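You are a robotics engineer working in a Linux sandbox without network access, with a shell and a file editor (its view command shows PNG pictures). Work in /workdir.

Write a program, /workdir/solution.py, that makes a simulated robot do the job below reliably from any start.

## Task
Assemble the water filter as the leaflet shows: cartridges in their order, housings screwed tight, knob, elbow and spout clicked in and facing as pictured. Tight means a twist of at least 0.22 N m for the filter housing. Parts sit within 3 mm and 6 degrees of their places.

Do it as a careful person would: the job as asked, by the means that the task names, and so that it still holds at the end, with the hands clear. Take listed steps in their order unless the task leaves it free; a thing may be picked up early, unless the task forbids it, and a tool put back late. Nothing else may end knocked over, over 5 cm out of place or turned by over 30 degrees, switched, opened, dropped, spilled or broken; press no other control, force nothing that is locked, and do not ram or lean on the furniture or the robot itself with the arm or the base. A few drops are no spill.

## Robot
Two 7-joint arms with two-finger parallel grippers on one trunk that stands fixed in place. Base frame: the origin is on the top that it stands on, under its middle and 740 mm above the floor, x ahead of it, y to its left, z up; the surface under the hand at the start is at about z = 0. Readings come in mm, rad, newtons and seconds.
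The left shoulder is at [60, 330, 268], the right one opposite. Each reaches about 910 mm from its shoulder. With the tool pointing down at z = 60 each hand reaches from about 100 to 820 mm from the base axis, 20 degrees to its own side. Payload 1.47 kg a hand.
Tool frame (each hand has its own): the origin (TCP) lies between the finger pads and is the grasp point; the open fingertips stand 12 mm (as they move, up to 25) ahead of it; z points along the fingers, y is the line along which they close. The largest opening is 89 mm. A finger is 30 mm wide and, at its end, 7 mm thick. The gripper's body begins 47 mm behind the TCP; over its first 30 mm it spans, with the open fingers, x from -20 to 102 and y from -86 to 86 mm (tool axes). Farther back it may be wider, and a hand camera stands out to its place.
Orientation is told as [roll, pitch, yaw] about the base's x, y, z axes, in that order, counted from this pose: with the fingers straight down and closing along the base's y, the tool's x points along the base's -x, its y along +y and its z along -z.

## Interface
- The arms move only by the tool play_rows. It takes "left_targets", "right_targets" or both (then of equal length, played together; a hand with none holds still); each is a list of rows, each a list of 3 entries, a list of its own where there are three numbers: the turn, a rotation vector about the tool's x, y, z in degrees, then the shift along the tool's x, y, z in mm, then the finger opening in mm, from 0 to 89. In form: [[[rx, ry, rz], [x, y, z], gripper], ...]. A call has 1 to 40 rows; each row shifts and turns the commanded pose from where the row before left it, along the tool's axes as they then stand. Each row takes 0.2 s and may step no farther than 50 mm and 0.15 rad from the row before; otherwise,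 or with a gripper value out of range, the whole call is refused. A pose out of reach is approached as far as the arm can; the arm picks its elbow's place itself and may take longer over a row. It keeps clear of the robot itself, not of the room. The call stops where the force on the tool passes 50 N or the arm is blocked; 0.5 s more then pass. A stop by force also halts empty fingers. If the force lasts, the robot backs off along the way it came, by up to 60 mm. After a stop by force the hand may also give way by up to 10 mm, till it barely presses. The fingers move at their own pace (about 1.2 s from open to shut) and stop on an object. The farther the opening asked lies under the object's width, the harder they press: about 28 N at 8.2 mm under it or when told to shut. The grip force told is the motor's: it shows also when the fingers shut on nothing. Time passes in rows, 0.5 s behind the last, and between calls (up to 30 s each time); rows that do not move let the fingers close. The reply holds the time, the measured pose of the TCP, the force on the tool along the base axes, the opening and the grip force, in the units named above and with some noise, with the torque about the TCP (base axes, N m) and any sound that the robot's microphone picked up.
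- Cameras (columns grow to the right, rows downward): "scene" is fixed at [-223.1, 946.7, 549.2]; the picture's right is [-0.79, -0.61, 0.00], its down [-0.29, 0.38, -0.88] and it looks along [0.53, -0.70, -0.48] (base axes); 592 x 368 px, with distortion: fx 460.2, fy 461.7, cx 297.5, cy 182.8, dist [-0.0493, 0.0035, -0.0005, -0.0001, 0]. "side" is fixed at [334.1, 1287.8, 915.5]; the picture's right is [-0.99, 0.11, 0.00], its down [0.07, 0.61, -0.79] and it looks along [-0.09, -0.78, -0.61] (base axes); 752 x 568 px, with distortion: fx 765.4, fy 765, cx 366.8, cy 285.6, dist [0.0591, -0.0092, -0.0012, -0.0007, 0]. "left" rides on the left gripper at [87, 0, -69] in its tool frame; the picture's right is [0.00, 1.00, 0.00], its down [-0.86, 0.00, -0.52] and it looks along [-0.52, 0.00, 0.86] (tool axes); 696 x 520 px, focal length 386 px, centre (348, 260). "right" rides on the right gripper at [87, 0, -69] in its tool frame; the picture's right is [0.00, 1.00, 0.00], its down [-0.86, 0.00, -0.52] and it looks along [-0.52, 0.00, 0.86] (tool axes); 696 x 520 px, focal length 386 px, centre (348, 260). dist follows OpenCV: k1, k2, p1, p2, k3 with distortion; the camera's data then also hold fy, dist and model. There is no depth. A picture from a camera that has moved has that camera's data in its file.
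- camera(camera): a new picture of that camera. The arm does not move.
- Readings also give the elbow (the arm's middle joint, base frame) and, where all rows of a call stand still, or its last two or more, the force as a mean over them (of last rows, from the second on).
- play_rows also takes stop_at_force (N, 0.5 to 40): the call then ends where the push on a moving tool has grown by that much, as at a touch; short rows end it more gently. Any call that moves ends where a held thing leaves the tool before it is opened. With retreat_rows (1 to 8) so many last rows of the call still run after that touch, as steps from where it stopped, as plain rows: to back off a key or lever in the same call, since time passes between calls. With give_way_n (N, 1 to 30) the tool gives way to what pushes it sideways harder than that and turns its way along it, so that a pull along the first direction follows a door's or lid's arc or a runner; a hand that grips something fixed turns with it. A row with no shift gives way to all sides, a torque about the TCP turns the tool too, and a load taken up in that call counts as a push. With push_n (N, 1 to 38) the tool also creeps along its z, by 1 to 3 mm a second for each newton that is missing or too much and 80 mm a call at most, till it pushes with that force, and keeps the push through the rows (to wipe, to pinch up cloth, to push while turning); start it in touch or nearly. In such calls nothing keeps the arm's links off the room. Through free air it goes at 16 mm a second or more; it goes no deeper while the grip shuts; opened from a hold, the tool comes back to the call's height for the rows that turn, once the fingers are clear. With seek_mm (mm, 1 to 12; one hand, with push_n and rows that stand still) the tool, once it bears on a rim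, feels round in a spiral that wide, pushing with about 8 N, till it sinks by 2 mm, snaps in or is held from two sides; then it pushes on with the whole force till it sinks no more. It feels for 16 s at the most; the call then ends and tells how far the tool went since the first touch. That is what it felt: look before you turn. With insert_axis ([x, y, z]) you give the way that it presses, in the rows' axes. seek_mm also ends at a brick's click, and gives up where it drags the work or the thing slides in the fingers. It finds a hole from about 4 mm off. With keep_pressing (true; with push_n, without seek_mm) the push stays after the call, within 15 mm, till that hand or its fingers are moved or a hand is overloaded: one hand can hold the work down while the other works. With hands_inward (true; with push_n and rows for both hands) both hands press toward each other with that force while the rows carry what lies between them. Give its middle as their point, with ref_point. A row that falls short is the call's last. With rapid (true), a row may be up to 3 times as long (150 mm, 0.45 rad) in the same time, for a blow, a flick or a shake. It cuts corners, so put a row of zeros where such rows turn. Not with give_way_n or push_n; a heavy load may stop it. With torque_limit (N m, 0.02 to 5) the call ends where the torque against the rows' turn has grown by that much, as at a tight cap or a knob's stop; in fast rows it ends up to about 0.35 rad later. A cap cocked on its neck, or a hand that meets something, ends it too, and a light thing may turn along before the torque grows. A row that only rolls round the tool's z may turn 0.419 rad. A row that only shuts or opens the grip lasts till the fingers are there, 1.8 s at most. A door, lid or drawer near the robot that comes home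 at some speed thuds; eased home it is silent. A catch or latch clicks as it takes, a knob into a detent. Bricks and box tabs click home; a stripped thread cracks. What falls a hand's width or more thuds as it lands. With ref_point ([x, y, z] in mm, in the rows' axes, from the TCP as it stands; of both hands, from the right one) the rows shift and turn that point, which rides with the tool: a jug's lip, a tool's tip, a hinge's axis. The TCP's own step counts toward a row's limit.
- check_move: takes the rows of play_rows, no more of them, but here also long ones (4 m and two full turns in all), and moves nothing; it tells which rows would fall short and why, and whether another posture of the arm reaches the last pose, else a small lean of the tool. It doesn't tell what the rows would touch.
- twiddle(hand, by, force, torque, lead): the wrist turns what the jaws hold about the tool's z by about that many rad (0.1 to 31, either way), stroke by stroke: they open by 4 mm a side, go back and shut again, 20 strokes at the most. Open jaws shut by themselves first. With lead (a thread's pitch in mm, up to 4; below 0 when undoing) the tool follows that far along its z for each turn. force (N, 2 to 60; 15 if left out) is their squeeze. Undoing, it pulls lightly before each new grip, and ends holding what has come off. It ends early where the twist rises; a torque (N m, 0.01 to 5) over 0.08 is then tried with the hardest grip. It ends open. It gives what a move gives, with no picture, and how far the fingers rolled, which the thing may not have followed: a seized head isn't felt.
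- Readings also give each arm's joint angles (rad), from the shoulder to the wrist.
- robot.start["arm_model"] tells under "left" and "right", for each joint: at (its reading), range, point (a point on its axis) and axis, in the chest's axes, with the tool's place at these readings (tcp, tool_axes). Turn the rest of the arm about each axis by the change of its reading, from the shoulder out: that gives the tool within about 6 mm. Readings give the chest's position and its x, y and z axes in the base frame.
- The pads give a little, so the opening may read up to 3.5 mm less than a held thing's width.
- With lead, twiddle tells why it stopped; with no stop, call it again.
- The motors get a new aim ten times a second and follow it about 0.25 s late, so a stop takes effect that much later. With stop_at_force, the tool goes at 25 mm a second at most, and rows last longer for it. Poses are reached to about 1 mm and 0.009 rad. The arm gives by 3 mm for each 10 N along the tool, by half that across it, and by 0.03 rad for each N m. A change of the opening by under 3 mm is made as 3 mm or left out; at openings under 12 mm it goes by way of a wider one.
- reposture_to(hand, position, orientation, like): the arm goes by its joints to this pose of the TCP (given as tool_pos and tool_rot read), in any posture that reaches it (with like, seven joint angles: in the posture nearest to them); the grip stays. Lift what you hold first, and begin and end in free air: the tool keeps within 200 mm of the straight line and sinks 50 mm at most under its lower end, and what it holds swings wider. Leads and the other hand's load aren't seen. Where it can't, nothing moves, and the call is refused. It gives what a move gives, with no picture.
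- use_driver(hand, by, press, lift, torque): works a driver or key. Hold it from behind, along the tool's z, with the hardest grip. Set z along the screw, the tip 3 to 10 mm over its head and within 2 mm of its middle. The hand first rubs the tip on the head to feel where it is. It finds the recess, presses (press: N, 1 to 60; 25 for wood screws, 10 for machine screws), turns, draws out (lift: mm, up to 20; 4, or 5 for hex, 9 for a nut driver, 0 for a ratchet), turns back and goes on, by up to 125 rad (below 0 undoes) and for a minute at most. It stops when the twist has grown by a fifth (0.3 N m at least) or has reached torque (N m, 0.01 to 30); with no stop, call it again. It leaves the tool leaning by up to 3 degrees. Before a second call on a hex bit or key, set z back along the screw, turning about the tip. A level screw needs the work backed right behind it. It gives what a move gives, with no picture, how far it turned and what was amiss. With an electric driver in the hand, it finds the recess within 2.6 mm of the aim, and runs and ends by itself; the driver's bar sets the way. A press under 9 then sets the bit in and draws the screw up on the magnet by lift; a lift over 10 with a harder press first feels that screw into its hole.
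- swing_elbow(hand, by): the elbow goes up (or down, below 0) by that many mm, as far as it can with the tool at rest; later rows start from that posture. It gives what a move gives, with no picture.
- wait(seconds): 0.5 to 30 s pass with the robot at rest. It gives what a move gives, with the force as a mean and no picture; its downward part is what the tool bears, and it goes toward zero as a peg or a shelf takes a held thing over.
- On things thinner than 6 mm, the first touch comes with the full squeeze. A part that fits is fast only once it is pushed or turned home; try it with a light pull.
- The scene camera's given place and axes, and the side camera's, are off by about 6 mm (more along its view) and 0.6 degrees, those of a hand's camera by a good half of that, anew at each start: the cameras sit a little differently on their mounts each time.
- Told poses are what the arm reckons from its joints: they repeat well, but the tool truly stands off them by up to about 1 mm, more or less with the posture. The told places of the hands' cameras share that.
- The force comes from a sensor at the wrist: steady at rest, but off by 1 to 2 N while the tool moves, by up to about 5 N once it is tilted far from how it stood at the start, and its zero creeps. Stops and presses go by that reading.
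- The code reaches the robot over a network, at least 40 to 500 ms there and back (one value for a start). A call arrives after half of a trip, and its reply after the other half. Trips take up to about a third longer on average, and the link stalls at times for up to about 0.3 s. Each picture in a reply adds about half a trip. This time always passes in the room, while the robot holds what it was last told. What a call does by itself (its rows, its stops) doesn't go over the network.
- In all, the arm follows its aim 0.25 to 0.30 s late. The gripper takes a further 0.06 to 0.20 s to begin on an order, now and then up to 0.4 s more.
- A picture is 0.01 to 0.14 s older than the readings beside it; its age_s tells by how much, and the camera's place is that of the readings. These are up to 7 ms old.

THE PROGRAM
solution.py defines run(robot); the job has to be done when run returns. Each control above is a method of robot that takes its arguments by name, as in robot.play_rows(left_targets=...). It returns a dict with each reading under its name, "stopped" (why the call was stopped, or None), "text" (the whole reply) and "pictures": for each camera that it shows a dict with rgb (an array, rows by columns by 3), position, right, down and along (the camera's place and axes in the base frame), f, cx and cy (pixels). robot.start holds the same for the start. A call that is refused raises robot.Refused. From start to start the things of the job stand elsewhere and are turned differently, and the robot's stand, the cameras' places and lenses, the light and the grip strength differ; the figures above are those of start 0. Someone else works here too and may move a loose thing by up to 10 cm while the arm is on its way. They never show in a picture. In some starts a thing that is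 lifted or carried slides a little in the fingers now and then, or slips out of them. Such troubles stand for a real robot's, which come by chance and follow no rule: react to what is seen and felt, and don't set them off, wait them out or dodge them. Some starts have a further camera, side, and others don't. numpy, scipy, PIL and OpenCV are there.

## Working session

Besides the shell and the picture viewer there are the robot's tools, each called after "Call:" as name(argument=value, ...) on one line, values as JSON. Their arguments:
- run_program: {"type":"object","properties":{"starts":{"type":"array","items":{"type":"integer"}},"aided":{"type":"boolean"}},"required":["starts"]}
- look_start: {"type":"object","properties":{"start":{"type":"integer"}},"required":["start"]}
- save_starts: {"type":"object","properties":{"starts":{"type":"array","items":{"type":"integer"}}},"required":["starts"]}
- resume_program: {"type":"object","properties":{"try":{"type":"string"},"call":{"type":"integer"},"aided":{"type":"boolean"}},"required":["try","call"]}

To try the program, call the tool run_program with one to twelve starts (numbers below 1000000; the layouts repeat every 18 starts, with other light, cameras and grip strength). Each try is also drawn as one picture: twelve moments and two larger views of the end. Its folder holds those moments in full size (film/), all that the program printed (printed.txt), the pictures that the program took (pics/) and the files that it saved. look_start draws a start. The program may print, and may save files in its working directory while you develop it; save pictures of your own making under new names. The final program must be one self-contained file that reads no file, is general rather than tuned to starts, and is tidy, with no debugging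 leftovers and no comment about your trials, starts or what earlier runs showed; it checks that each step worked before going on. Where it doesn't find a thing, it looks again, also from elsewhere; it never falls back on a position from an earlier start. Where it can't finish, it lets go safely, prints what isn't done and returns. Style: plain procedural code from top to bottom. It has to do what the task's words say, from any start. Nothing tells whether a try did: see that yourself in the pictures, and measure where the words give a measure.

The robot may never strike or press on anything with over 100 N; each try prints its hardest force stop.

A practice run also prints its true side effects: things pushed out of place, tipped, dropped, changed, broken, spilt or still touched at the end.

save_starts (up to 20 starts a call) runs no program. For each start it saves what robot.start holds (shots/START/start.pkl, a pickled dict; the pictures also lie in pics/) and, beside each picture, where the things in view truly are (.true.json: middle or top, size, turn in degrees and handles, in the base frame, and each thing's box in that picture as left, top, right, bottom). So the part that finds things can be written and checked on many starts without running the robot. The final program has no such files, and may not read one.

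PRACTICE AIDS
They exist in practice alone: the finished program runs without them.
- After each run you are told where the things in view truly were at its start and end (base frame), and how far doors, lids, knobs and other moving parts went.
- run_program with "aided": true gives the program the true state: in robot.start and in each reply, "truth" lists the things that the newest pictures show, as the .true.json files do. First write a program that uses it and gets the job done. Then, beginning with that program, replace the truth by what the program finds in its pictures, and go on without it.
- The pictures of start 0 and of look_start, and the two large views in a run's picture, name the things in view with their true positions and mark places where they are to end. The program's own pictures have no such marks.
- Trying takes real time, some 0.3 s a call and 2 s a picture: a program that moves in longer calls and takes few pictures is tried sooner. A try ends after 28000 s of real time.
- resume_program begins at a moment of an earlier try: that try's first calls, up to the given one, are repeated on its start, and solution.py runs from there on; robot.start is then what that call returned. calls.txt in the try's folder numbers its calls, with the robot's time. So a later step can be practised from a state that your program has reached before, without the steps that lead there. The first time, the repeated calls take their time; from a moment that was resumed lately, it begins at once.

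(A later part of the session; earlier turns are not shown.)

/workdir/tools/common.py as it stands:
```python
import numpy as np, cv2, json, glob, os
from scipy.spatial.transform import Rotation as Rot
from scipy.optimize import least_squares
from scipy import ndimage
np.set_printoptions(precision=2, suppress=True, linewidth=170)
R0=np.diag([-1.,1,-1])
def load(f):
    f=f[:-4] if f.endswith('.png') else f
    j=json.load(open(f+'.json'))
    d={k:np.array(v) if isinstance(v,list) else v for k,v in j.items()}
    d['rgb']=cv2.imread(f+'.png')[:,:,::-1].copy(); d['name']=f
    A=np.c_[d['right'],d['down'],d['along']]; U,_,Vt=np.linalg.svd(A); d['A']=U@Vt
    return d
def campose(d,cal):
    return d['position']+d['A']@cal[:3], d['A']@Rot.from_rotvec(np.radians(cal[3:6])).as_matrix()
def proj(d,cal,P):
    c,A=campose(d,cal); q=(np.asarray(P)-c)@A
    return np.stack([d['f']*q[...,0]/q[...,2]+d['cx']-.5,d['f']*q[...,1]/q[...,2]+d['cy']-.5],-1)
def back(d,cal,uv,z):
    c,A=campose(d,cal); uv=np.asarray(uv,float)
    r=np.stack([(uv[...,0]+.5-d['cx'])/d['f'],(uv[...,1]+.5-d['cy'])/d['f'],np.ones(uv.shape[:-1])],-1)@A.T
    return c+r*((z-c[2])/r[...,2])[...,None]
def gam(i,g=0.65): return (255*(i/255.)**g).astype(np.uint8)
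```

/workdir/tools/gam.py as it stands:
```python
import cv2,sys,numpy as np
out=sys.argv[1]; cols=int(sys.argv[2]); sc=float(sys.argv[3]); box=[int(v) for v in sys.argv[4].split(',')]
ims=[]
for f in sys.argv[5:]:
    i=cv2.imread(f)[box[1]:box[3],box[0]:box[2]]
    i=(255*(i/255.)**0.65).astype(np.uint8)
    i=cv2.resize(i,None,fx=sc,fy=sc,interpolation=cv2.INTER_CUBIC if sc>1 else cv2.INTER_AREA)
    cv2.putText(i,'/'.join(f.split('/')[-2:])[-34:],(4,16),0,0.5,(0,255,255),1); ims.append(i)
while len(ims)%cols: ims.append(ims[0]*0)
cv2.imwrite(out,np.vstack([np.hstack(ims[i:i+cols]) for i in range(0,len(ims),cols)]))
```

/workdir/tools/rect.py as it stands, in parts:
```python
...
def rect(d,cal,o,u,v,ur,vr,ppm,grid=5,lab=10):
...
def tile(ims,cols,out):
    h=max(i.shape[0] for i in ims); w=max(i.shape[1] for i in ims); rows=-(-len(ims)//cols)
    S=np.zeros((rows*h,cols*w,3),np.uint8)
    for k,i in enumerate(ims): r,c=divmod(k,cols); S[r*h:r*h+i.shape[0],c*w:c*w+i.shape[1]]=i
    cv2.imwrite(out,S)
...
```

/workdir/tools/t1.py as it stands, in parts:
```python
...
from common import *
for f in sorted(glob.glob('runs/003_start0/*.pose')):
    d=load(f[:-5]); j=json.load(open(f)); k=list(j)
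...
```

View /workdir/view/a.png

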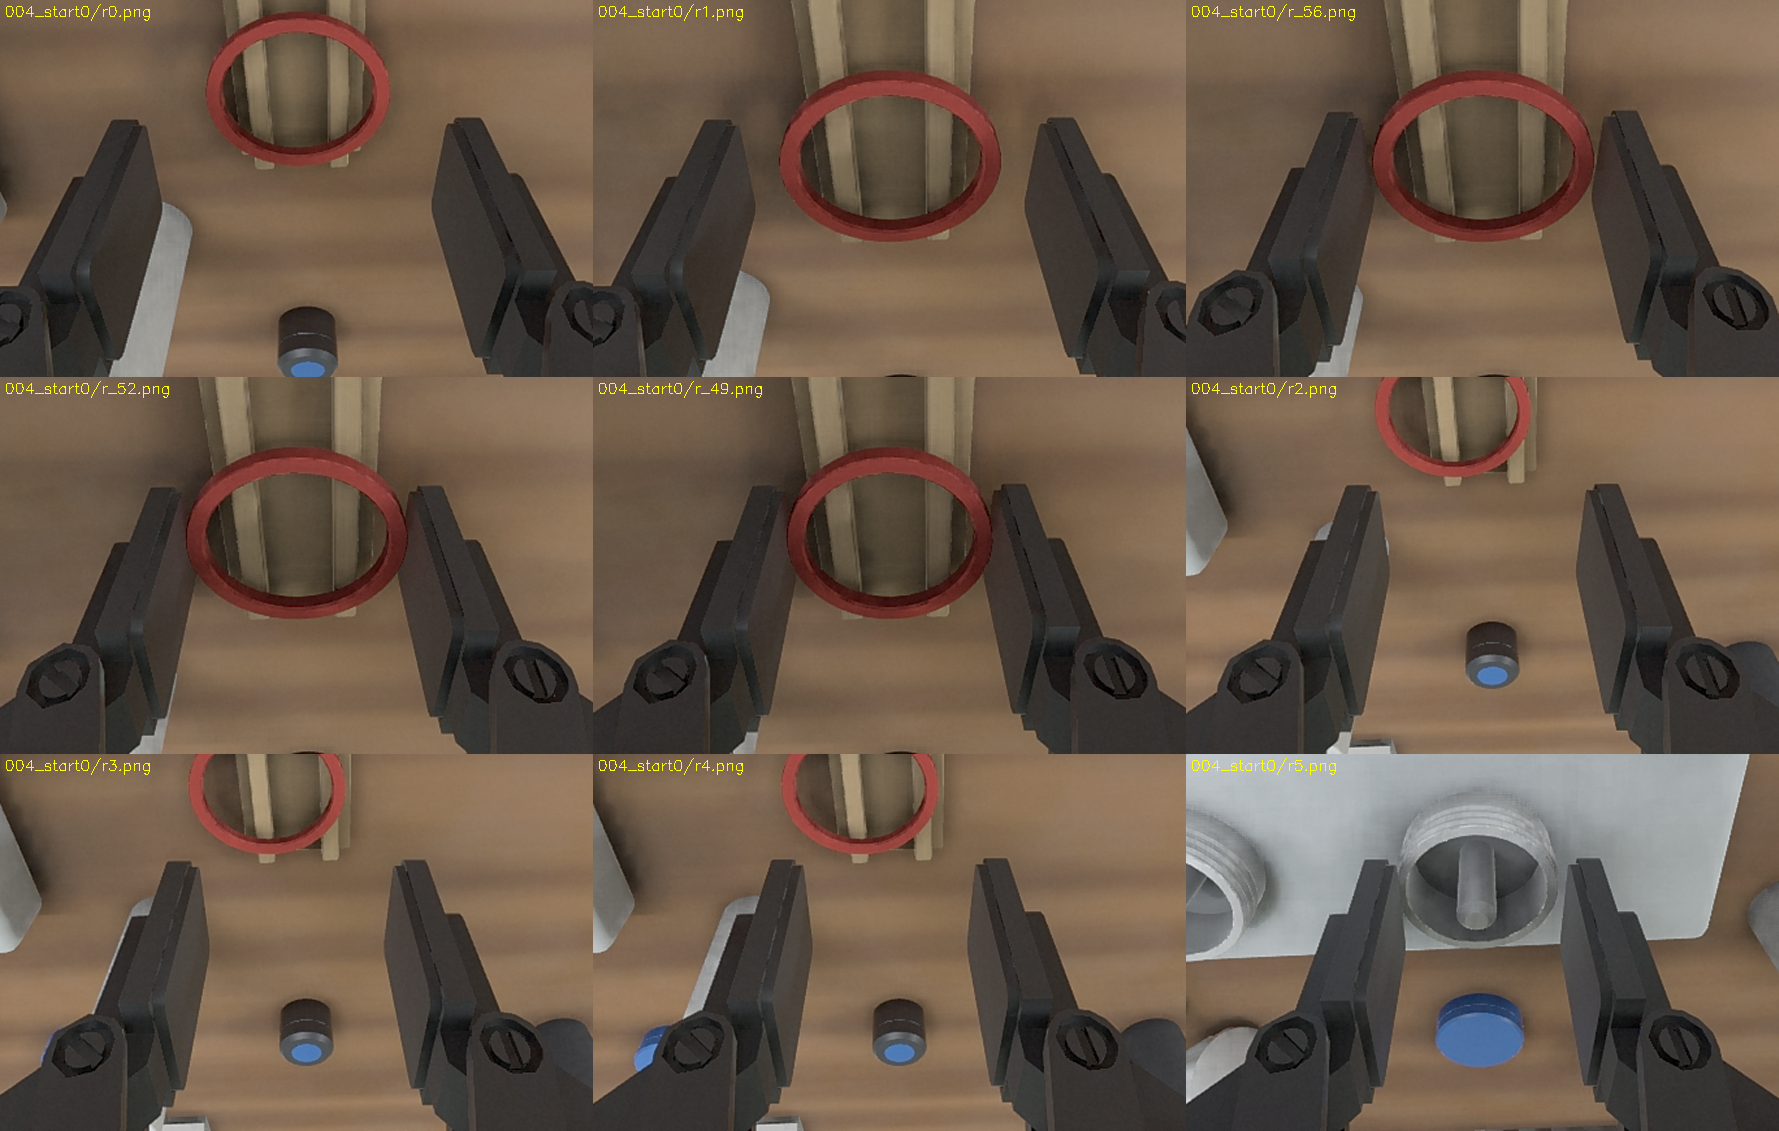

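```bash
cd /workdir; cat > dev/lib1.py <<'E'
import numpy as np, cv2, time, pickle, json
from scipy.spatial.transform import Rotation as Rot
np.set_printoptions(precision=1, suppress=True, linewidth=170)
R0=np.diag([-1.,1,-1]); Z=np.array([0,0,1.])
def rpy2R(rpy): return Rot.from_euler('xyz',rpy).as_matrix()@R0
def ori(yaw=0,pitch=0,roll=0): return rpy2R(np.radians([roll,pitch,yaw]))
def tip(g): return float(np.interp(g,[0,8,17,30,40,52,70,89],[24.6,25.3,25.4,25.1,24.4,22.9,19,12.3]))
S={}
def init(robot):
    S['robot']=robot; S['r']=robot.start
    S['gap']={h:min(89,robot.start[h+'_finger_gap']) for h in ('left','right')}
    S['cmd']={h:pose(h) for h in ('left','right')}
def pose(h):
    r=S['r']; return np.array(r[h+'_tool_pos'],float), rpy2R(r[h+'_tool_rot'])
def rows_to(p,R,p1,R1,g,step=45,turn=0.14):
    rv=Rot.from_matrix(R.T@R1).as_rotvec()
    n=int(max(1,np.ceil(np.linalg.norm(p1-p)/step),np.ceil(np.linalg.norm(rv)/turn)))
    return [[np.degrees(rv/n).tolist(),((R@Rot.from_rotvec(rv*k/n).as_matrix()).T@(p1-p)/n).tolist(),float(g)] for k in range(n)]
def show(tag,h):
    r=S['r']
    print(f"{tag:9s} t={r['time_s']:.0f} p={r[h+'_tool_pos']} rot={np.degrees(r[h+'_tool_rot'])} F={r[h+'_ft_force']} T={r[h+'_wrist_torque']} gap={r[h+'_finger_gap']} gf={r[h+'_gripper_force']}")
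    extra=[l for l in r['text'].split('\n') if not l.startswith(('left_','right_','chest','time_s','left joints allow','right joints allow'))]
    if extra: print('      ',extra)
def still(h,n=1): return [[[0,0,0],[0,0,0],S['gap'][h]]]*n
def play(h,rows,**kw):
    for i in range(0,len(rows),40):
        S['r']=S['robot'].play_rows(**{h+'_targets':rows[i:i+40]},**kw)
        if S['r']['stopped']: break
    if S['r']['stopped'] or 'push_n' in kw or 'give_way_n' in kw or 'out of reach' in S['r']['text']: S['cmd'][h]=pose(h)
def near(h,p,R=None,step=45,tag='at',**kw):
    q,Q=S['cmd'][h]; p=np.array(p,float)
    if R is None: R=Q
    S['cmd'][h]=(p,R)
    play(h,rows_to(q,Q,p,R,S['gap'][h],step)+([] if kw else still(h)),**kw)
    if tag or 'reach' in S['r']['text'] or S['r']['stopped']: show(tag or '',h)
def exact(h,p,R=None,step=45):
    p=np.array(p,float); near(h,p,R,step,tag=None); R=S['cmd'][h][1]
    for k in range(3):
        q,Q=pose(h); e=p-q
        if np.linalg.norm(e[:2])<0.3 and abs(e[2])<0.4: break
        c,C=S['cmd'][h]; near(h,c+e,C,tag=None)
    show(f'exact{k}',h)
def rel(h,d,step=45,**kw): near(h,S['cmd'][h][0]+d,None,step,**kw)
def hop(h,p,R,z=200):
    q,Q=S['cmd'][h]
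    if q[2]<z-5: near(h,[q[0],q[1],z],tag=None)
    near(h,[p[0],p[1],max(z,p[2])],R,tag=None)
    if p[2]<z: near(h,p,R,tag=None)
def grip(h,g):
    S['gap'][h]=g; play(h,still(h,1)); show(f'grip {g}',h)
def pic(h,name,what=None,at=None):
    r=S['robot'].camera(camera=h); p=r['pictures'][h]
    cv2.imwrite(name+'.png',p['rgb'][:,:,::-1])
    json.dump({k:(np.asarray(v).tolist()) for k,v in p.items() if k!='rgb'},open(name+'.json','w'))
    if h in('left','right'): json.dump({k:S['r'][k] for k in (h+'_tool_pos',h+'_tool_rot',h+'_joint angles',h+'_finger_gap')},open(name+'.pose','w'))
    if what:
        at=pose(h)[0] if at is None else np.array(at)
        T=[t for t in r.get('truth',[]) if what in t['name']]
        if T:
            t=min(T,key=lambda t:np.linalg.norm(np.array(t['centre'])-at)); print('      TRUTH',name,t['name'],t['centre'],'size',t['size'],'yaw',t['yaw'],'tilt',t['tilt'],t['foot_top_z'])
    return r
def wait(h,s=0.6,tag='wait'):
    S['r']=S['robot'].wait(seconds=s); show(tag,h)
def repose(h,p,R,like=None):
    kw={} if like is None else {'like':list(like)}
    S['r']=S['robot'].reposture_to(hand=h,position=list(map(float,p)),orientation=Rot.from_matrix(R@R0).as_euler('xyz').tolist(),**kw); S['cmd'][h]=(np.array(p,float),R); show('repose',h); print('      ',S['r'][h+'_joint angles'])
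NECK=[np.array([265.55,294.64,0]),np.array([265.33,212.75,0]),np.array([265.11,130.85,0])]
E
cat > dev/e4.py <<'E'
def run(robot):
    init(robot); h='left'
    near('right',[380,-250,320],tag=None)
    grip(h,64)
    hop(h,[253.4,472.8,60],ori(-3),150)
    exact(h,[253.4,472.8,32],ori(-3))
    grip(h,46); wait(h)
    rel(h,[0,0,10],3); pic(h,'a0','ring')
    rel(h,[0,0,30],10); pic(h,'a1','ring')
    hop(h,NECK[0]+[0,0,85],ori(-3),110); exact(h,NECK[0]+[0,0,78]); pic(h,'a2','ring')
    near(h,NECK[0]+[0,0,57],step=2,stop_at_force=2); pic(h,'a3','ring')
    grip(h,58); pic(h,'a4','ring')
    rel(h,[0,0,40]); pic(h,'a5','ring')
    grip(h,22)
    c=np.array([170.3,474,0]); R=ori(-3); y=R[:,1]
    hop(h,c+y*21+[0,0,60],R,120); pic(h,'b0','ring')
    exact(h,c+y*21+[0,0,12+tip(10)],R); pic(h,'b1','ring')
    grip(h,0); pic(h,'b2','ring')
    rel(h,[0,0,10],3); pic(h,'b3','ring')
    rel(h,[0,0,50]); pic(h,'b4','ring')
    hop(h,NECK[1]+y*21+[0,0,95],R,110); exact(h,NECK[1]+y*21+[0,0,80]); pic(h,'b5','ring')
E
cat dev/lib1.py dev/e4.py > solution.py; cat > tools/last.sh <<'E'
d=$(ls -d /workdir/runs/* | tail -1); echo $d
E
```

```text
(no output)
```

Call:
run_program(starts=[0], aided=true)

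```text
start 0: the program ran to its end; ended at 59 s after 50 calls; force stops 0; side effects: wf ring1 is still touched; picture: runs/005_start0/film.png
truly, at the start (base frame, mm): filter base middle [245.0, 195.0, 29.0], turned -90.0 degrees; sealing ring middle [87.0, 475.0, 13.0], turned 89.0 degrees; sediment cartridge middle [324.0, 412.0, 43.0], turned 39.0 degrees; cartridge cap middle [412.0, 353.0, 6.0], turned 79.0 degrees; sealing ring middle [170.0, 474.0, 13.0], turned 89.0 degrees; carbon cartridge middle [420.0, 601.0, 43.0], turned -13.0 degrees; cartridge cap middle [135.0, 229.0, 6.0], turned -2.0 degrees; sealing ring middle [253.0, 473.0, 13.0], turned 89.0 degrees; mineral cartridge middle [16.0, 472.0, 43.0], turned 65.0 degrees; cartridge cap middle [387.0, 287.0, 6.0], turned -178.0 degrees; drip cup middle [366.0, 12.0, 10.0], turned 165.0 degrees; filter housing middle [416.0, 147.0, 26.0], turned 124.0 degrees; filter housing middle [488.0, -121.0, 26.0], turned -112.0 degrees; filter housing middle [71.0, -108.0, 26.0], turned -42.0 degrees; filter spout middle [327.0, -146.0, 88.0], turned -94.0 degrees; inlet elbow middle [353.0, 134.0, 8.0], turned 112.0 degrees
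truly, at the end (base frame, mm): filter base middle [245.0, 195.0, 29.0], turned -90.0 degrees; sealing ring middle [87.0, 475.0, 13.0], turned 89.0 degrees; sediment cartridge middle [324.0, 412.0, 43.0], turned 39.0 degrees; cartridge cap middle [412.0, 353.0, 6.0], turned 79.0 degrees; sealing ring middle [216.0, 361.0, 86.0], turned 89.0 degrees; carbon cartridge middle [420.0, 601.0, 43.0], turned -13.0 degrees; cartridge cap middle [135.0, 229.0, 6.0], turned -2.0 degrees; sealing ring middle [253.0, 473.0, 13.0], turned 90.0 degrees; mineral cartridge middle [16.0, 472.0, 43.0], turned 65.0 degrees; cartridge cap middle [387.0, 287.0, 6.0], turned -178.0 degrees; drip cup middle [366.0, 12.0, 10.0], turned 165.0 degrees; filter housing middle [416.0, 147.0, 26.0], turned 124.0 degrees; filter housing middle [488.0, -121.0, 26.0], turned -112.0 degrees; filter housing middle [71.0, -108.0, 26.0], turned -42.0 degrees; filter spout middle [327.0, -146.0, 88.0], turned -94.0 degrees; inlet elbow middle [353.0, 134.0, 8.0], turned 112.0 degrees
ze [52.0, 52.0, 4.0] yaw 89.0 tilt 0 [11.0, 16.0]
at        t=49 p=[171.6, 495.6, 47.7] rot=[ 0.  -0.1 -3. ] F=[-0.3, 0.1, -0.3] T=[-0.01, -0.05, 0.0] gap=10.0 gf=27.8
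      TRUTH b3 sealing ring [171.0, 475.0, 23.0] size [52.0, 52.0, 4.0] yaw 89.0 tilt 0 [21.0, 26.0]
at        t=51 p=[170.8, 494.9, 97.3] rot=[-0.1  0.  -3. ] F=[-0.3, 0.1, -0.3] T=[-0.01, -0.04, 0.01] gap=9.6 gf=28.2
      TRUTH b4 sealing ring [170.0, 474.0, 73.0] size [52.0, 52.0, 4.0] yaw 90.0 tilt 0 [71.0, 75.0]
          t=54 p=[205.4, 402.5, 110.8] rot=[-0.1 -0.1 -3. ] F=[-0.4, 0.1, -0.2] T=[-0.01, -0.06, 0.01] gap=9.6 gf=27.8
       ['left hand out of reach, approached as far as the arm can: row 3 (row 3: joint 4, 7 at its end (1 is at the shoulder); short by 20.0 mm and 0.0 rad)']
          t=55 p=[209.2, 397.6, 110.6] rot=[ 0.   0.1 -3. ] F=[-0.2, -0.2, -0.3] T=[0.03, -0.03, 0.0] gap=9.6 gf=27.6
       ['left hand out of reach, approached as far as the arm can: row 1 (row 1: joint 4, 7 at its end (1 is at the shoulder); short by 31.0 mm and 0.0 rad)']
          t=56 p=[211.9, 393.4, 110.6] rot=[-0.4  0.5 -3. ] F=[-0.4, 0.1, -0.1] T=[-0.02, -0.06, 0.0] gap=9.6 gf=28.0
       ['left hand out of reach, approached as far as the arm can: row 1 (row 1: joint 4, 7 at its end (1 is at the shoulder); short by 39.0 mm and 0.0 rad)']
          t=56 p=[216.2, 384.4, 109.9] rot=[-0.5  0.4 -2.9] F=[-0.4, 0.0, -0.3] T=[0.01, -0.05, 0.0] gap=9.6 gf=28.1
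       ['left hand out of reach, approached as far as the arm can: row 1 (row 1: joint 4, 7 at its end (1 is at the shoulder); short by 33.0 mm and 0.0 rad)']
          t=58 p=[218.0, 382.3, 109.7] rot=[-0.4  0.4 -3. ] F=[-0.2, 0.0, -0.3] T=[0.01, -0.03, 0.0] gap=9.6 gf=28.4
       ["left hand out of reach, approached as far as the arm can: row 1 (row 1: the arm would meet the robot's body; short by 38.0 mm and 0.0 rad)"]
          t=59 p=[217.9, 382.3, 109.7] rot=[-0.4  0.4 -3. ] F=[-0.3, -0.1, -0.2] T=[0.01, -0.05, 0.0] gap=9.6 gf=27.6
       ["left hand out of reach, approached as far as the arm can: row 1 (row 1: the arm would meet the robot's body; short by 40.0 mm and 0.0 rad)"]
exact2    t=59 p=[217.9, 382.3, 109.7] rot=[-0.4  0.4 -3. ] F=[-0.3, -0.1, -0.2] T=[0.01, -0.05, 0.0] gap=9.6 gf=27.6
       ["left hand out of reach, approached as far as the arm can: row 1 (row 1: the arm would meet the robot's body; short by 40.0 mm and 0.0 rad)"]
      TRUTH b5 sealing ring [216.0, 361.0, 86.0] size [52.0, 52.0, 4.0] yaw 89.0 tilt 1 [83.0, 88.0]
```

```bash
cd /workdir; d=$(sh tools/last.sh); head -20 $d/printed.txt | cut -c1-200; python3 tools/gam.py view/a.png 4 1.3 168,230,528,520 $d/{a0,a1,a2,a3,a4,a5,b0,b1,b2,b3,b4,b5}.png
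```

```text
grip 64   t=4 p=[370.3, 522.9, 358.5] rot=[0. 0. 0.] F=[0.0, 0.0, 0.0] T=[0.0, 0.01, 0.0] gap=64.0 gf=0.0
exact2    t=12 p=[253.0, 473.2, 31.5] rot=[ 0.  0. -3.] F=[-0.2, 0.1, 0.1] T=[-0.01, -0.02, 0.0] gap=64.0 gf=0.0
grip 46   t=14 p=[253.1, 473.2, 31.5] rot=[ 0.  0. -3.] F=[-0.3, 0.1, 0.2] T=[0.0, -0.03, 0.0] gap=46.4 gf=0.5
wait      t=15 p=[253.1, 473.2, 31.5] rot=[ 0.  0. -3.] F=[-0.3, 0.0, 0.3] T=[-0.01, -0.02, 0.0] gap=46.4 gf=0.0
at        t=17 p=[253.5, 473.4, 41.4] rot=[ 0.  0. -3.] F=[0.0, 0.2, -0.3] T=[-0.02, -0.01, 0.0] gap=46.0 gf=0.0
      TRUTH a0 sealing ring [253.0, 473.0, 13.0] size [52.0, 52.0, 4.0] yaw 90.0 tilt 0 [11.0, 16.0]
at        t=19 p=[252.9, 473.0, 72.1] rot=[ 0.  -0.1 -3. ] F=[-0.2, 0.0, -0.3] T=[0.0, -0.03, 0.0] gap=46.0 gf=0.2
      TRUTH a1 sealing ring [253.0, 473.0, 13.0] size [52.0, 52.0, 4.0] yaw 90.0 tilt 0 [11.0, 16.0]
exact1    t=26 p=[265.8, 294.5, 77.9] rot=[ 0.  -0.1 -3. ] F=[-0.2, 0.1, -0.2] T=[-0.01, -0.03, 0.0] gap=46.0 gf=0.2
      TRUTH a2 sealing ring [253.0, 473.0, 13.0] size [52.0, 52.0, 4.0] yaw 90.0 tilt 0 [11.0, 16.0]
at        t=30 p=[265.9, 295.1, 57.6] rot=[ 0.   0.  -2.9] F=[-0.3, -0.1, -0.3] T=[0.0, -0.04, 0.0] gap=46.0 gf=0.0
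      TRUTH a3 sealing ring [253.0, 473.0, 13.0] size [52.0, 52.0, 4.0] yaw 90.0 tilt 0 [11.0, 16.0]
grip 58   t=31 p=[266.0, 295.1, 57.7] rot=[ 0.  -0.1 -3. ] F=[-0.4, 0.0, -0.3] T=[0.0, -0.05, 0.0] gap=58.0 gf=0.2
      TRUTH a4 sealing ring [253.0, 473.0, 13.0] size [52.0, 52.0, 4.0] yaw 90.0 tilt 0 [11.0, 16.0]
at        t=33 p=[265.4, 295.5, 97.4] rot=[ 0.  -0.1 -3. ] F=[-0.4, 0.0, -0.3] T=[0.0, -0.06, -0.01] gap=58.0 gf=0.1
      TRUTH a5 sealing ring [253.0, 473.0, 13.0] size [52.0, 52.0, 4.0] yaw 90.0 tilt 0 [11.0, 16.0]
grip 22   t=35 p=[265.6, 295.5, 97.5] rot=[ 0.  -0.1 -3. ] F=[-0.4, -0.1, -0.3] T=[0.01, -0.06, -0.01] gap=22.0 gf=0.2
      TRUTH b0 sealing ring [170.0, 474.0, 13.0] size [52.0, 52.0, 4.0] yaw 89.0 tilt 0 [11.0, 16.0]
exact2    t=45 p=[171.1, 495.5, 37.5] rot=[ 0.  0. -3.] F=[-0.1, -0.1, -0.1] T=[0.01, -0.01, 0.0] gap=22.0 gf=0.0
      TRUTH b1 sealing ring [170.0, 474.0, 13.0] size [52.0, 52.0, 4.0] yaw 89.0 tilt 0 [11.0, 16.0]
```

View /workdir/view/a.png

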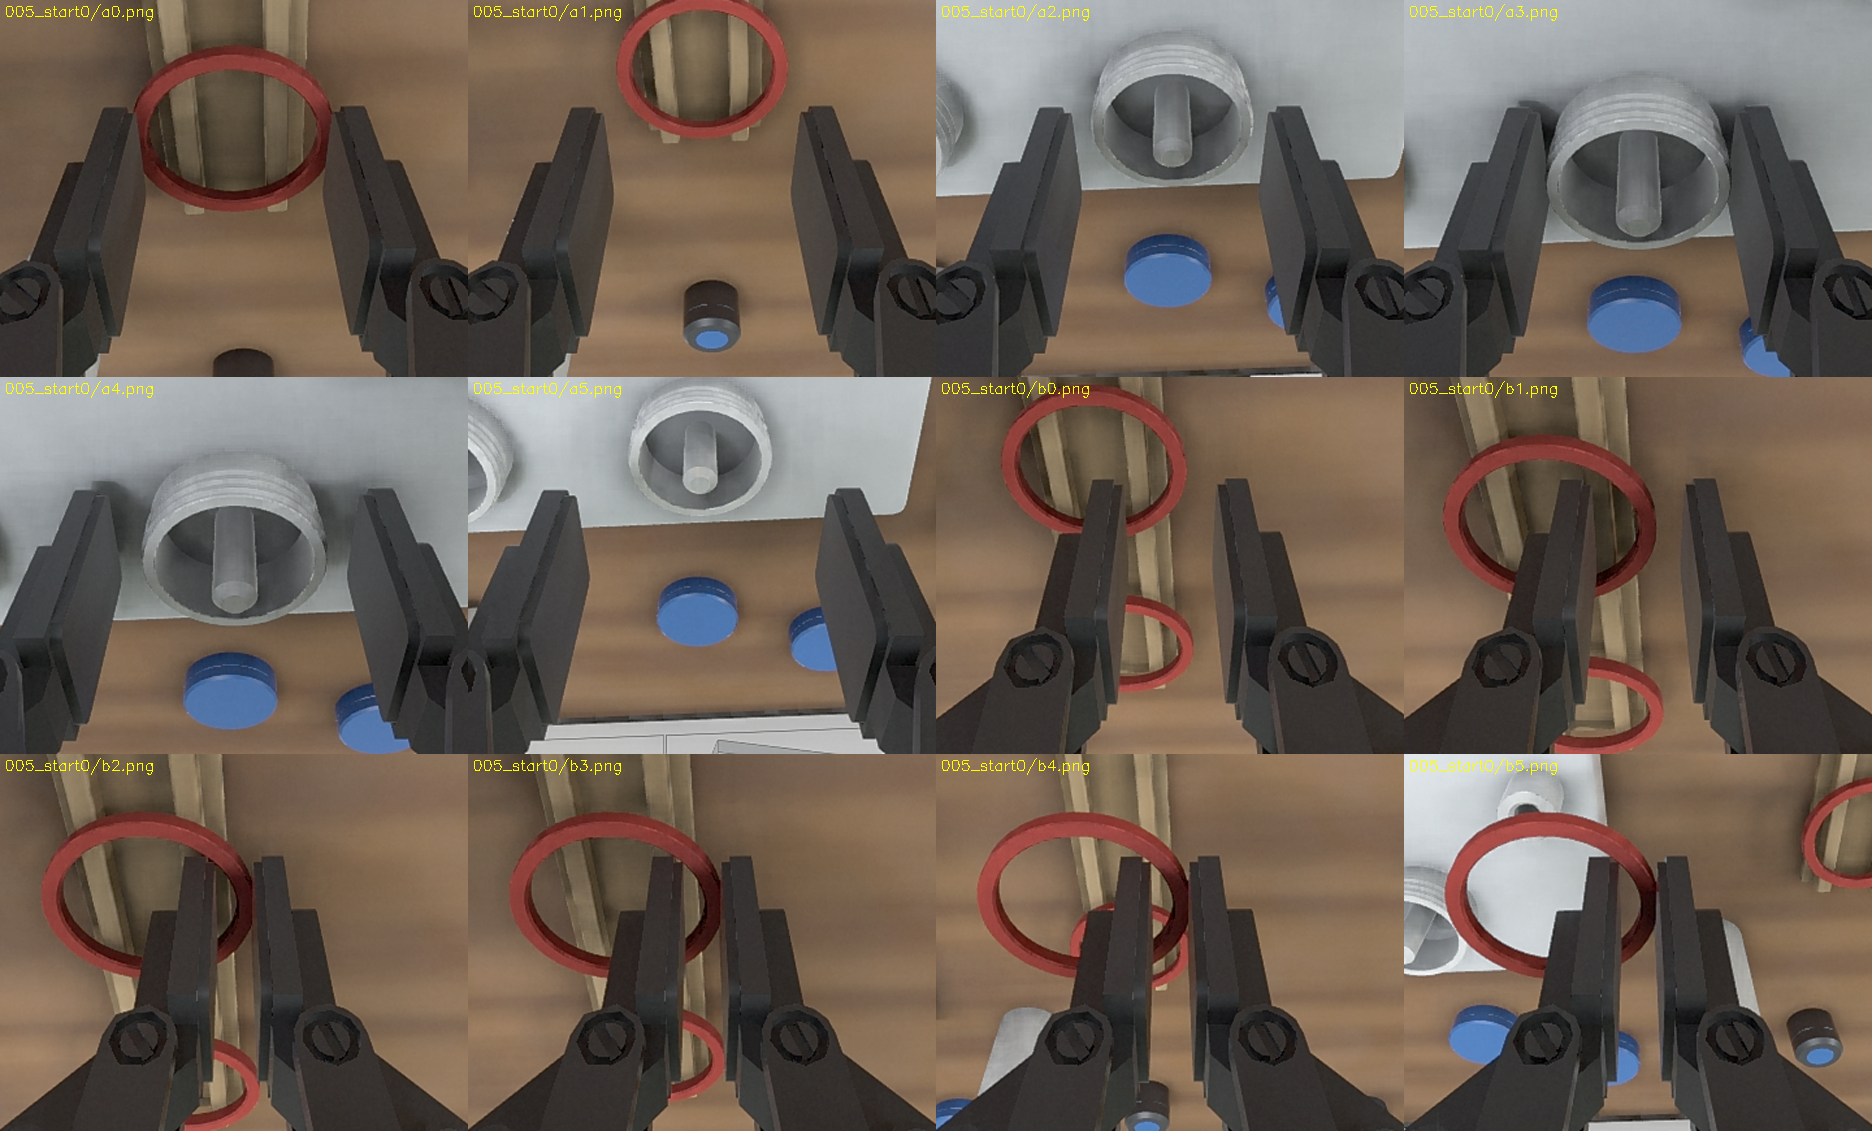

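```bash
cd /workdir; cat > tools/t3.py <<'E'
import sys; sys.path.insert(0,'tools')
from common import *
import pickle
s=pickle.load(open('shots/0/start.pkl','rb'))
def fk(h,q):
    m=s['arm_model'][h]; R=np.eye(3); t=np.zeros(3)
    for a,p,w,qi in zip(m['at'],m['point'],m['axis'],q):
        w=np.array(w)/np.linalg.norm(w); E=Rot.from_rotvec(w*(qi-a)).as_matrix(); t=t+R@(p-E@p); R=R@E
    return R@m['tcp']+t+s['chest position'], R@np.array(m['tool_axes']).T
E=[]
for f in sorted(glob.glob('runs/003_start0/*.pose')):
    j=json.load(open(f)); k=list(j); h=k[0].split('_')[0]
    p,R=fk(h,j[k[2]]); Rt=Rot.from_euler('xyz',j[k[1]]).as_matrix()@R0
    E.append(np.r_[p-j[k[0]],np.degrees(Rot.from_matrix(R@Rt.T).as_rotvec())])
print(np.abs(E).max(0),np.std(E,0))
for h in ('left','right'):
    m=s['arm_model'][h]; R=np.eye(3); t=np.zeros(3)
    for a,p,w in zip(m['at'],m['point'],m['axis']):
        w=np.array(w)/np.linalg.norm(w); print(h,R@p+t,R@w); Ex=Rot.from_rotvec(w*(-a)).as_matrix(); t=t+R@(p-Ex@p); R=R@Ex
    print(fk(h,np.zeros(7)))
# top-down mosaics of the start pictures, centred on the base
ims=[]
for st in range(18):
    T={}
    for f in glob.glob(f'shots/{st}/pics/*.true.json'):
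        for t in json.load(open(f))['things']: T[t['name']]=t
    b=np.array(T['filter base']['centre'])
    xs=b[0]+np.arange(450,-330,-2.5); ys=b[1]+np.arange(780,-780,-2.5)
    P=np.stack(np.broadcast_arrays(xs[:,None],ys[None],0.),-1); out=np.zeros(P.shape,np.uint8)
    for c in ('scene','side','left','right'):
        d=load(f'shots/{st}/pics/000_{c}'); q=proj(d,np.zeros(6),P).astype(np.float32)
        im=cv2.remap(gam(d['rgb'])[:,:,::-1].copy(),q[...,0],q[...,1],cv2.INTER_LINEAR)
        m=im.max(2)>0
        if c in('left','right'): m&=q[...,1]<330
        out[m]=im[m]
    for x in (0,200,275): cv2.line(out,(0,int((450-x)/2.5)),(2000,int((450-x)/2.5)),(0,255,255),1)
    for y in (-400,-165,0,145,400): cv2.line(out,(int((780-y)/2.5),0),(int((780-y)/2.5),999),(0,255,255),1)
    cv2.putText(out,str(st),(5,20),0,.7,(0,255,0),2); ims.append(out)
cv2.imwrite('view/a.png',np.vstack([np.hstack(ims[i:i+3]) for i in range(0,18,3)]))
E
python3 tools/t3.py
```

```text
[0.69 0.59 1.13 0.17 0.11 0.19] [0.31 0.23 0.37 0.07 0.06 0.06]
left [ 60. 330.   0.] [ 0.  0. -1.]
left [ 60. 330.   0.] [-0.  1.  0.]
left [ 60.01 329.96 293.06] [-0.  0. -1.]
left [112.53 329.96 293.07] [-0.  1.  0.]
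left [ 35.08 329.99 635.5 ] [ 0.  0. -1.]
left [ 35.08 329.99 635.5 ] [-0.  1.  0.]
left [-40.92 329.96 732.54] [ 0. -0. -1.]
(array([ -40.9 ,  329.9 , 1150.14]), array([[-1.,  0., -0.],
       [-0., -1.,  0.],
       [-0.,  0.,  1.]]))
right [  60. -330.    0.] [0. 0. 1.]
right [  60. -330.    0.] [0. 1. 0.]
right [  60.07 -329.99  293.02] [ 0. -0.  1.]
right [ 112.49 -329.96  293.05] [-0.  1. -0.]
right [  35.01 -329.95  635.58] [-0. -0.  1.]
right [  35.01 -329.95  635.58] [-0.  1.  0.]
right [ -41.02 -330.02  732.59] [-0. -0.  1.]
(array([ -41.06, -330.02, 1150.19]), array([[-1.,  0., -0.],
       [-0., -1., -0.],
       [-0., -0.,  1.]]))
```

View /workdir/view/a.png

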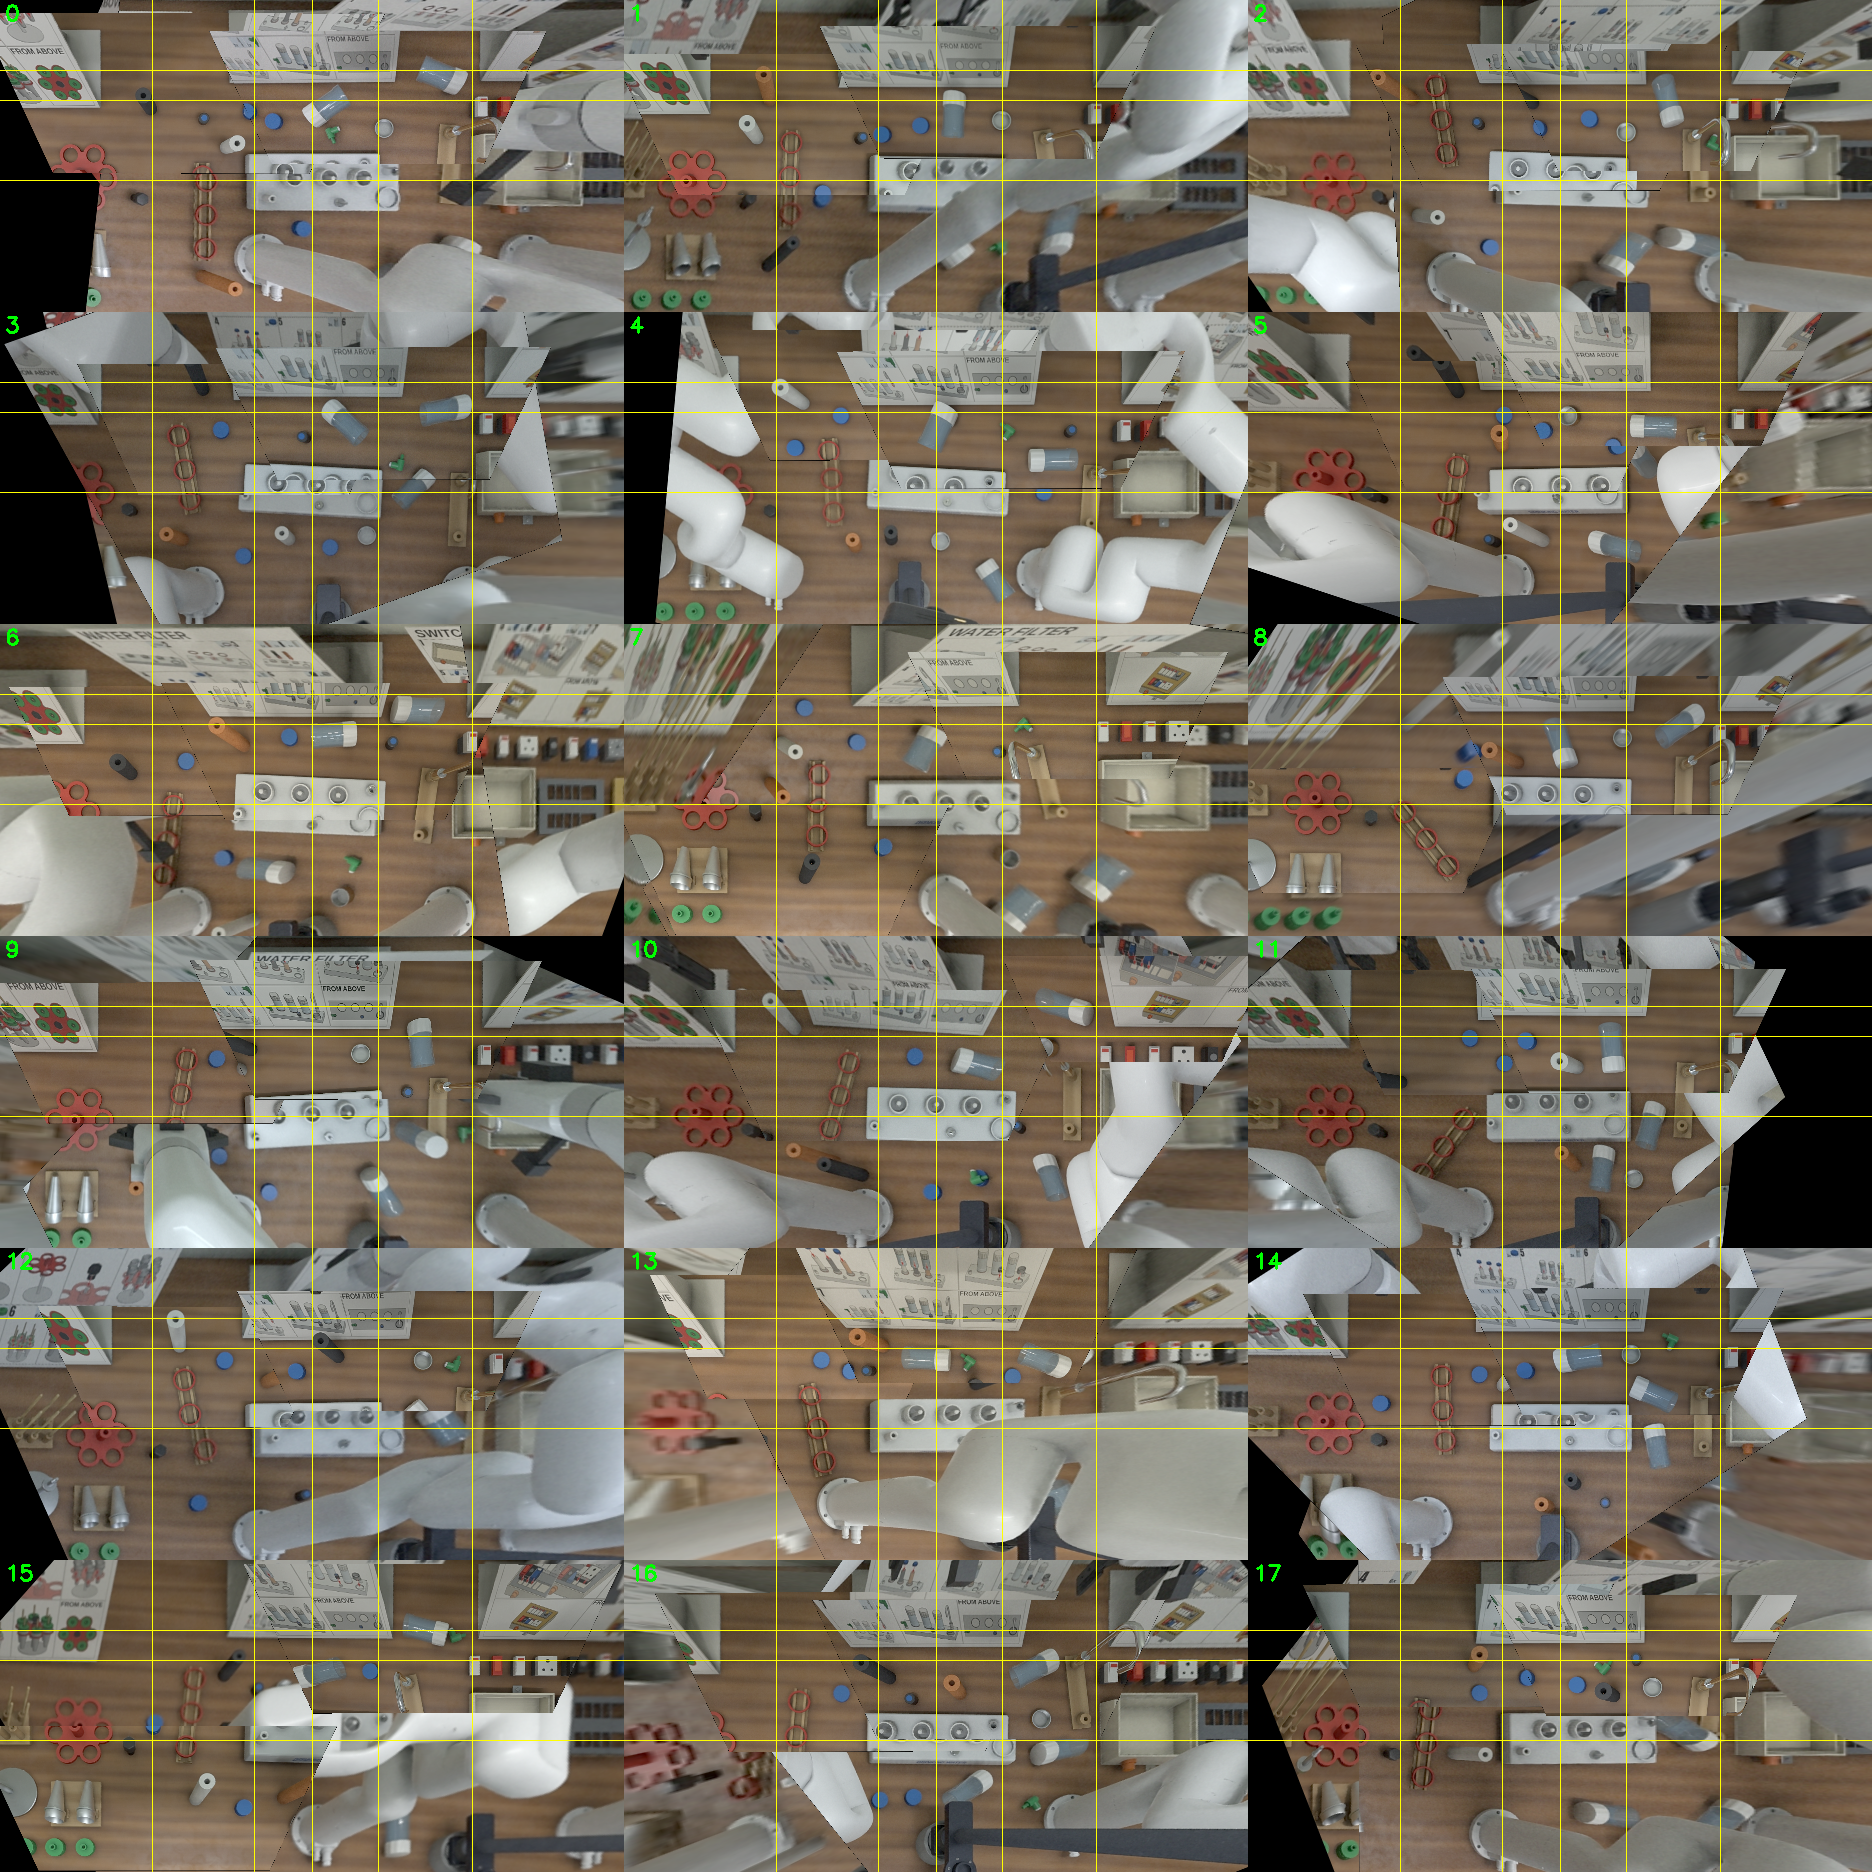

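```bash
cd /workdir; cat > tools/t4.py <<'E'
import sys; sys.path.insert(0,'tools')
from rect import *
import pickle
cl,cr=np.load('view/cal0.npy'); D='runs/002_start0/'
un=lambda u,v:np.array([695-u/1.4,519-v/1.4])
bl=back(load(D+'leaf4'),cl,un(149,641),1); br=back(load(D+'leaf3'),cl,un(854,632),1); print(bl,br)
d=load(D+'leaf2'); c,_=campose(d,cl); r=back(d,cl,un(858,78),0)-c; print(c+r*(br[1]-c[1])/r[1])
X,Y,Z=np.eye(3); z6=np.zeros(6)
ims=[rect(load(f'shots/{s}/pics/000_side'),z6,[0,0,0],X,Z,(-250,250),(-20,900),1.0,50,100) for s in (1,8,15)]
tile(ims,3,'view/a.png')
ims=[rect(load(f'shots/{s}/pics/000_side'),z6,[0,0,0],X,Z,(-150,150),(-20,200),2.0,10,50) for s in (1,8,15)]
ims+=[rect(load(f'shots/{s}/pics/000_side'),z6,[0,0,zz],X,Y,(-150,150),(-110,110),2.0,10,50) for s,zz in ((10,100),(16,100),(9,100),(10,0),(16,0),(9,0))]
tile(ims,3,'view/b.png')
ims=[cv2.resize(gam(load(f'shots/{s}/pics/000_side')['rgb'])[b[1]:b[3],b[0]:b[2],::-1],None,fx=k,fy=k,interpolation=cv2.INTER_CUBIC) for s,b,k in ((13,(80,0,380,320),2.2),(7,(480,0,752,320),2.2),(16,(0,0,300,320),2.2),(6,(330,0,630,320),2.2),(0,(180,0,480,320),2.2),(17,(130,60,430,380),2.2))]
tile(ims,3,'view/c.png')
E
python3 tools/t4.py
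```

```text
[486.65 407.3    1.  ] [489.1  -18.56   1.  ]
[643.47 -18.56 264.23]
```

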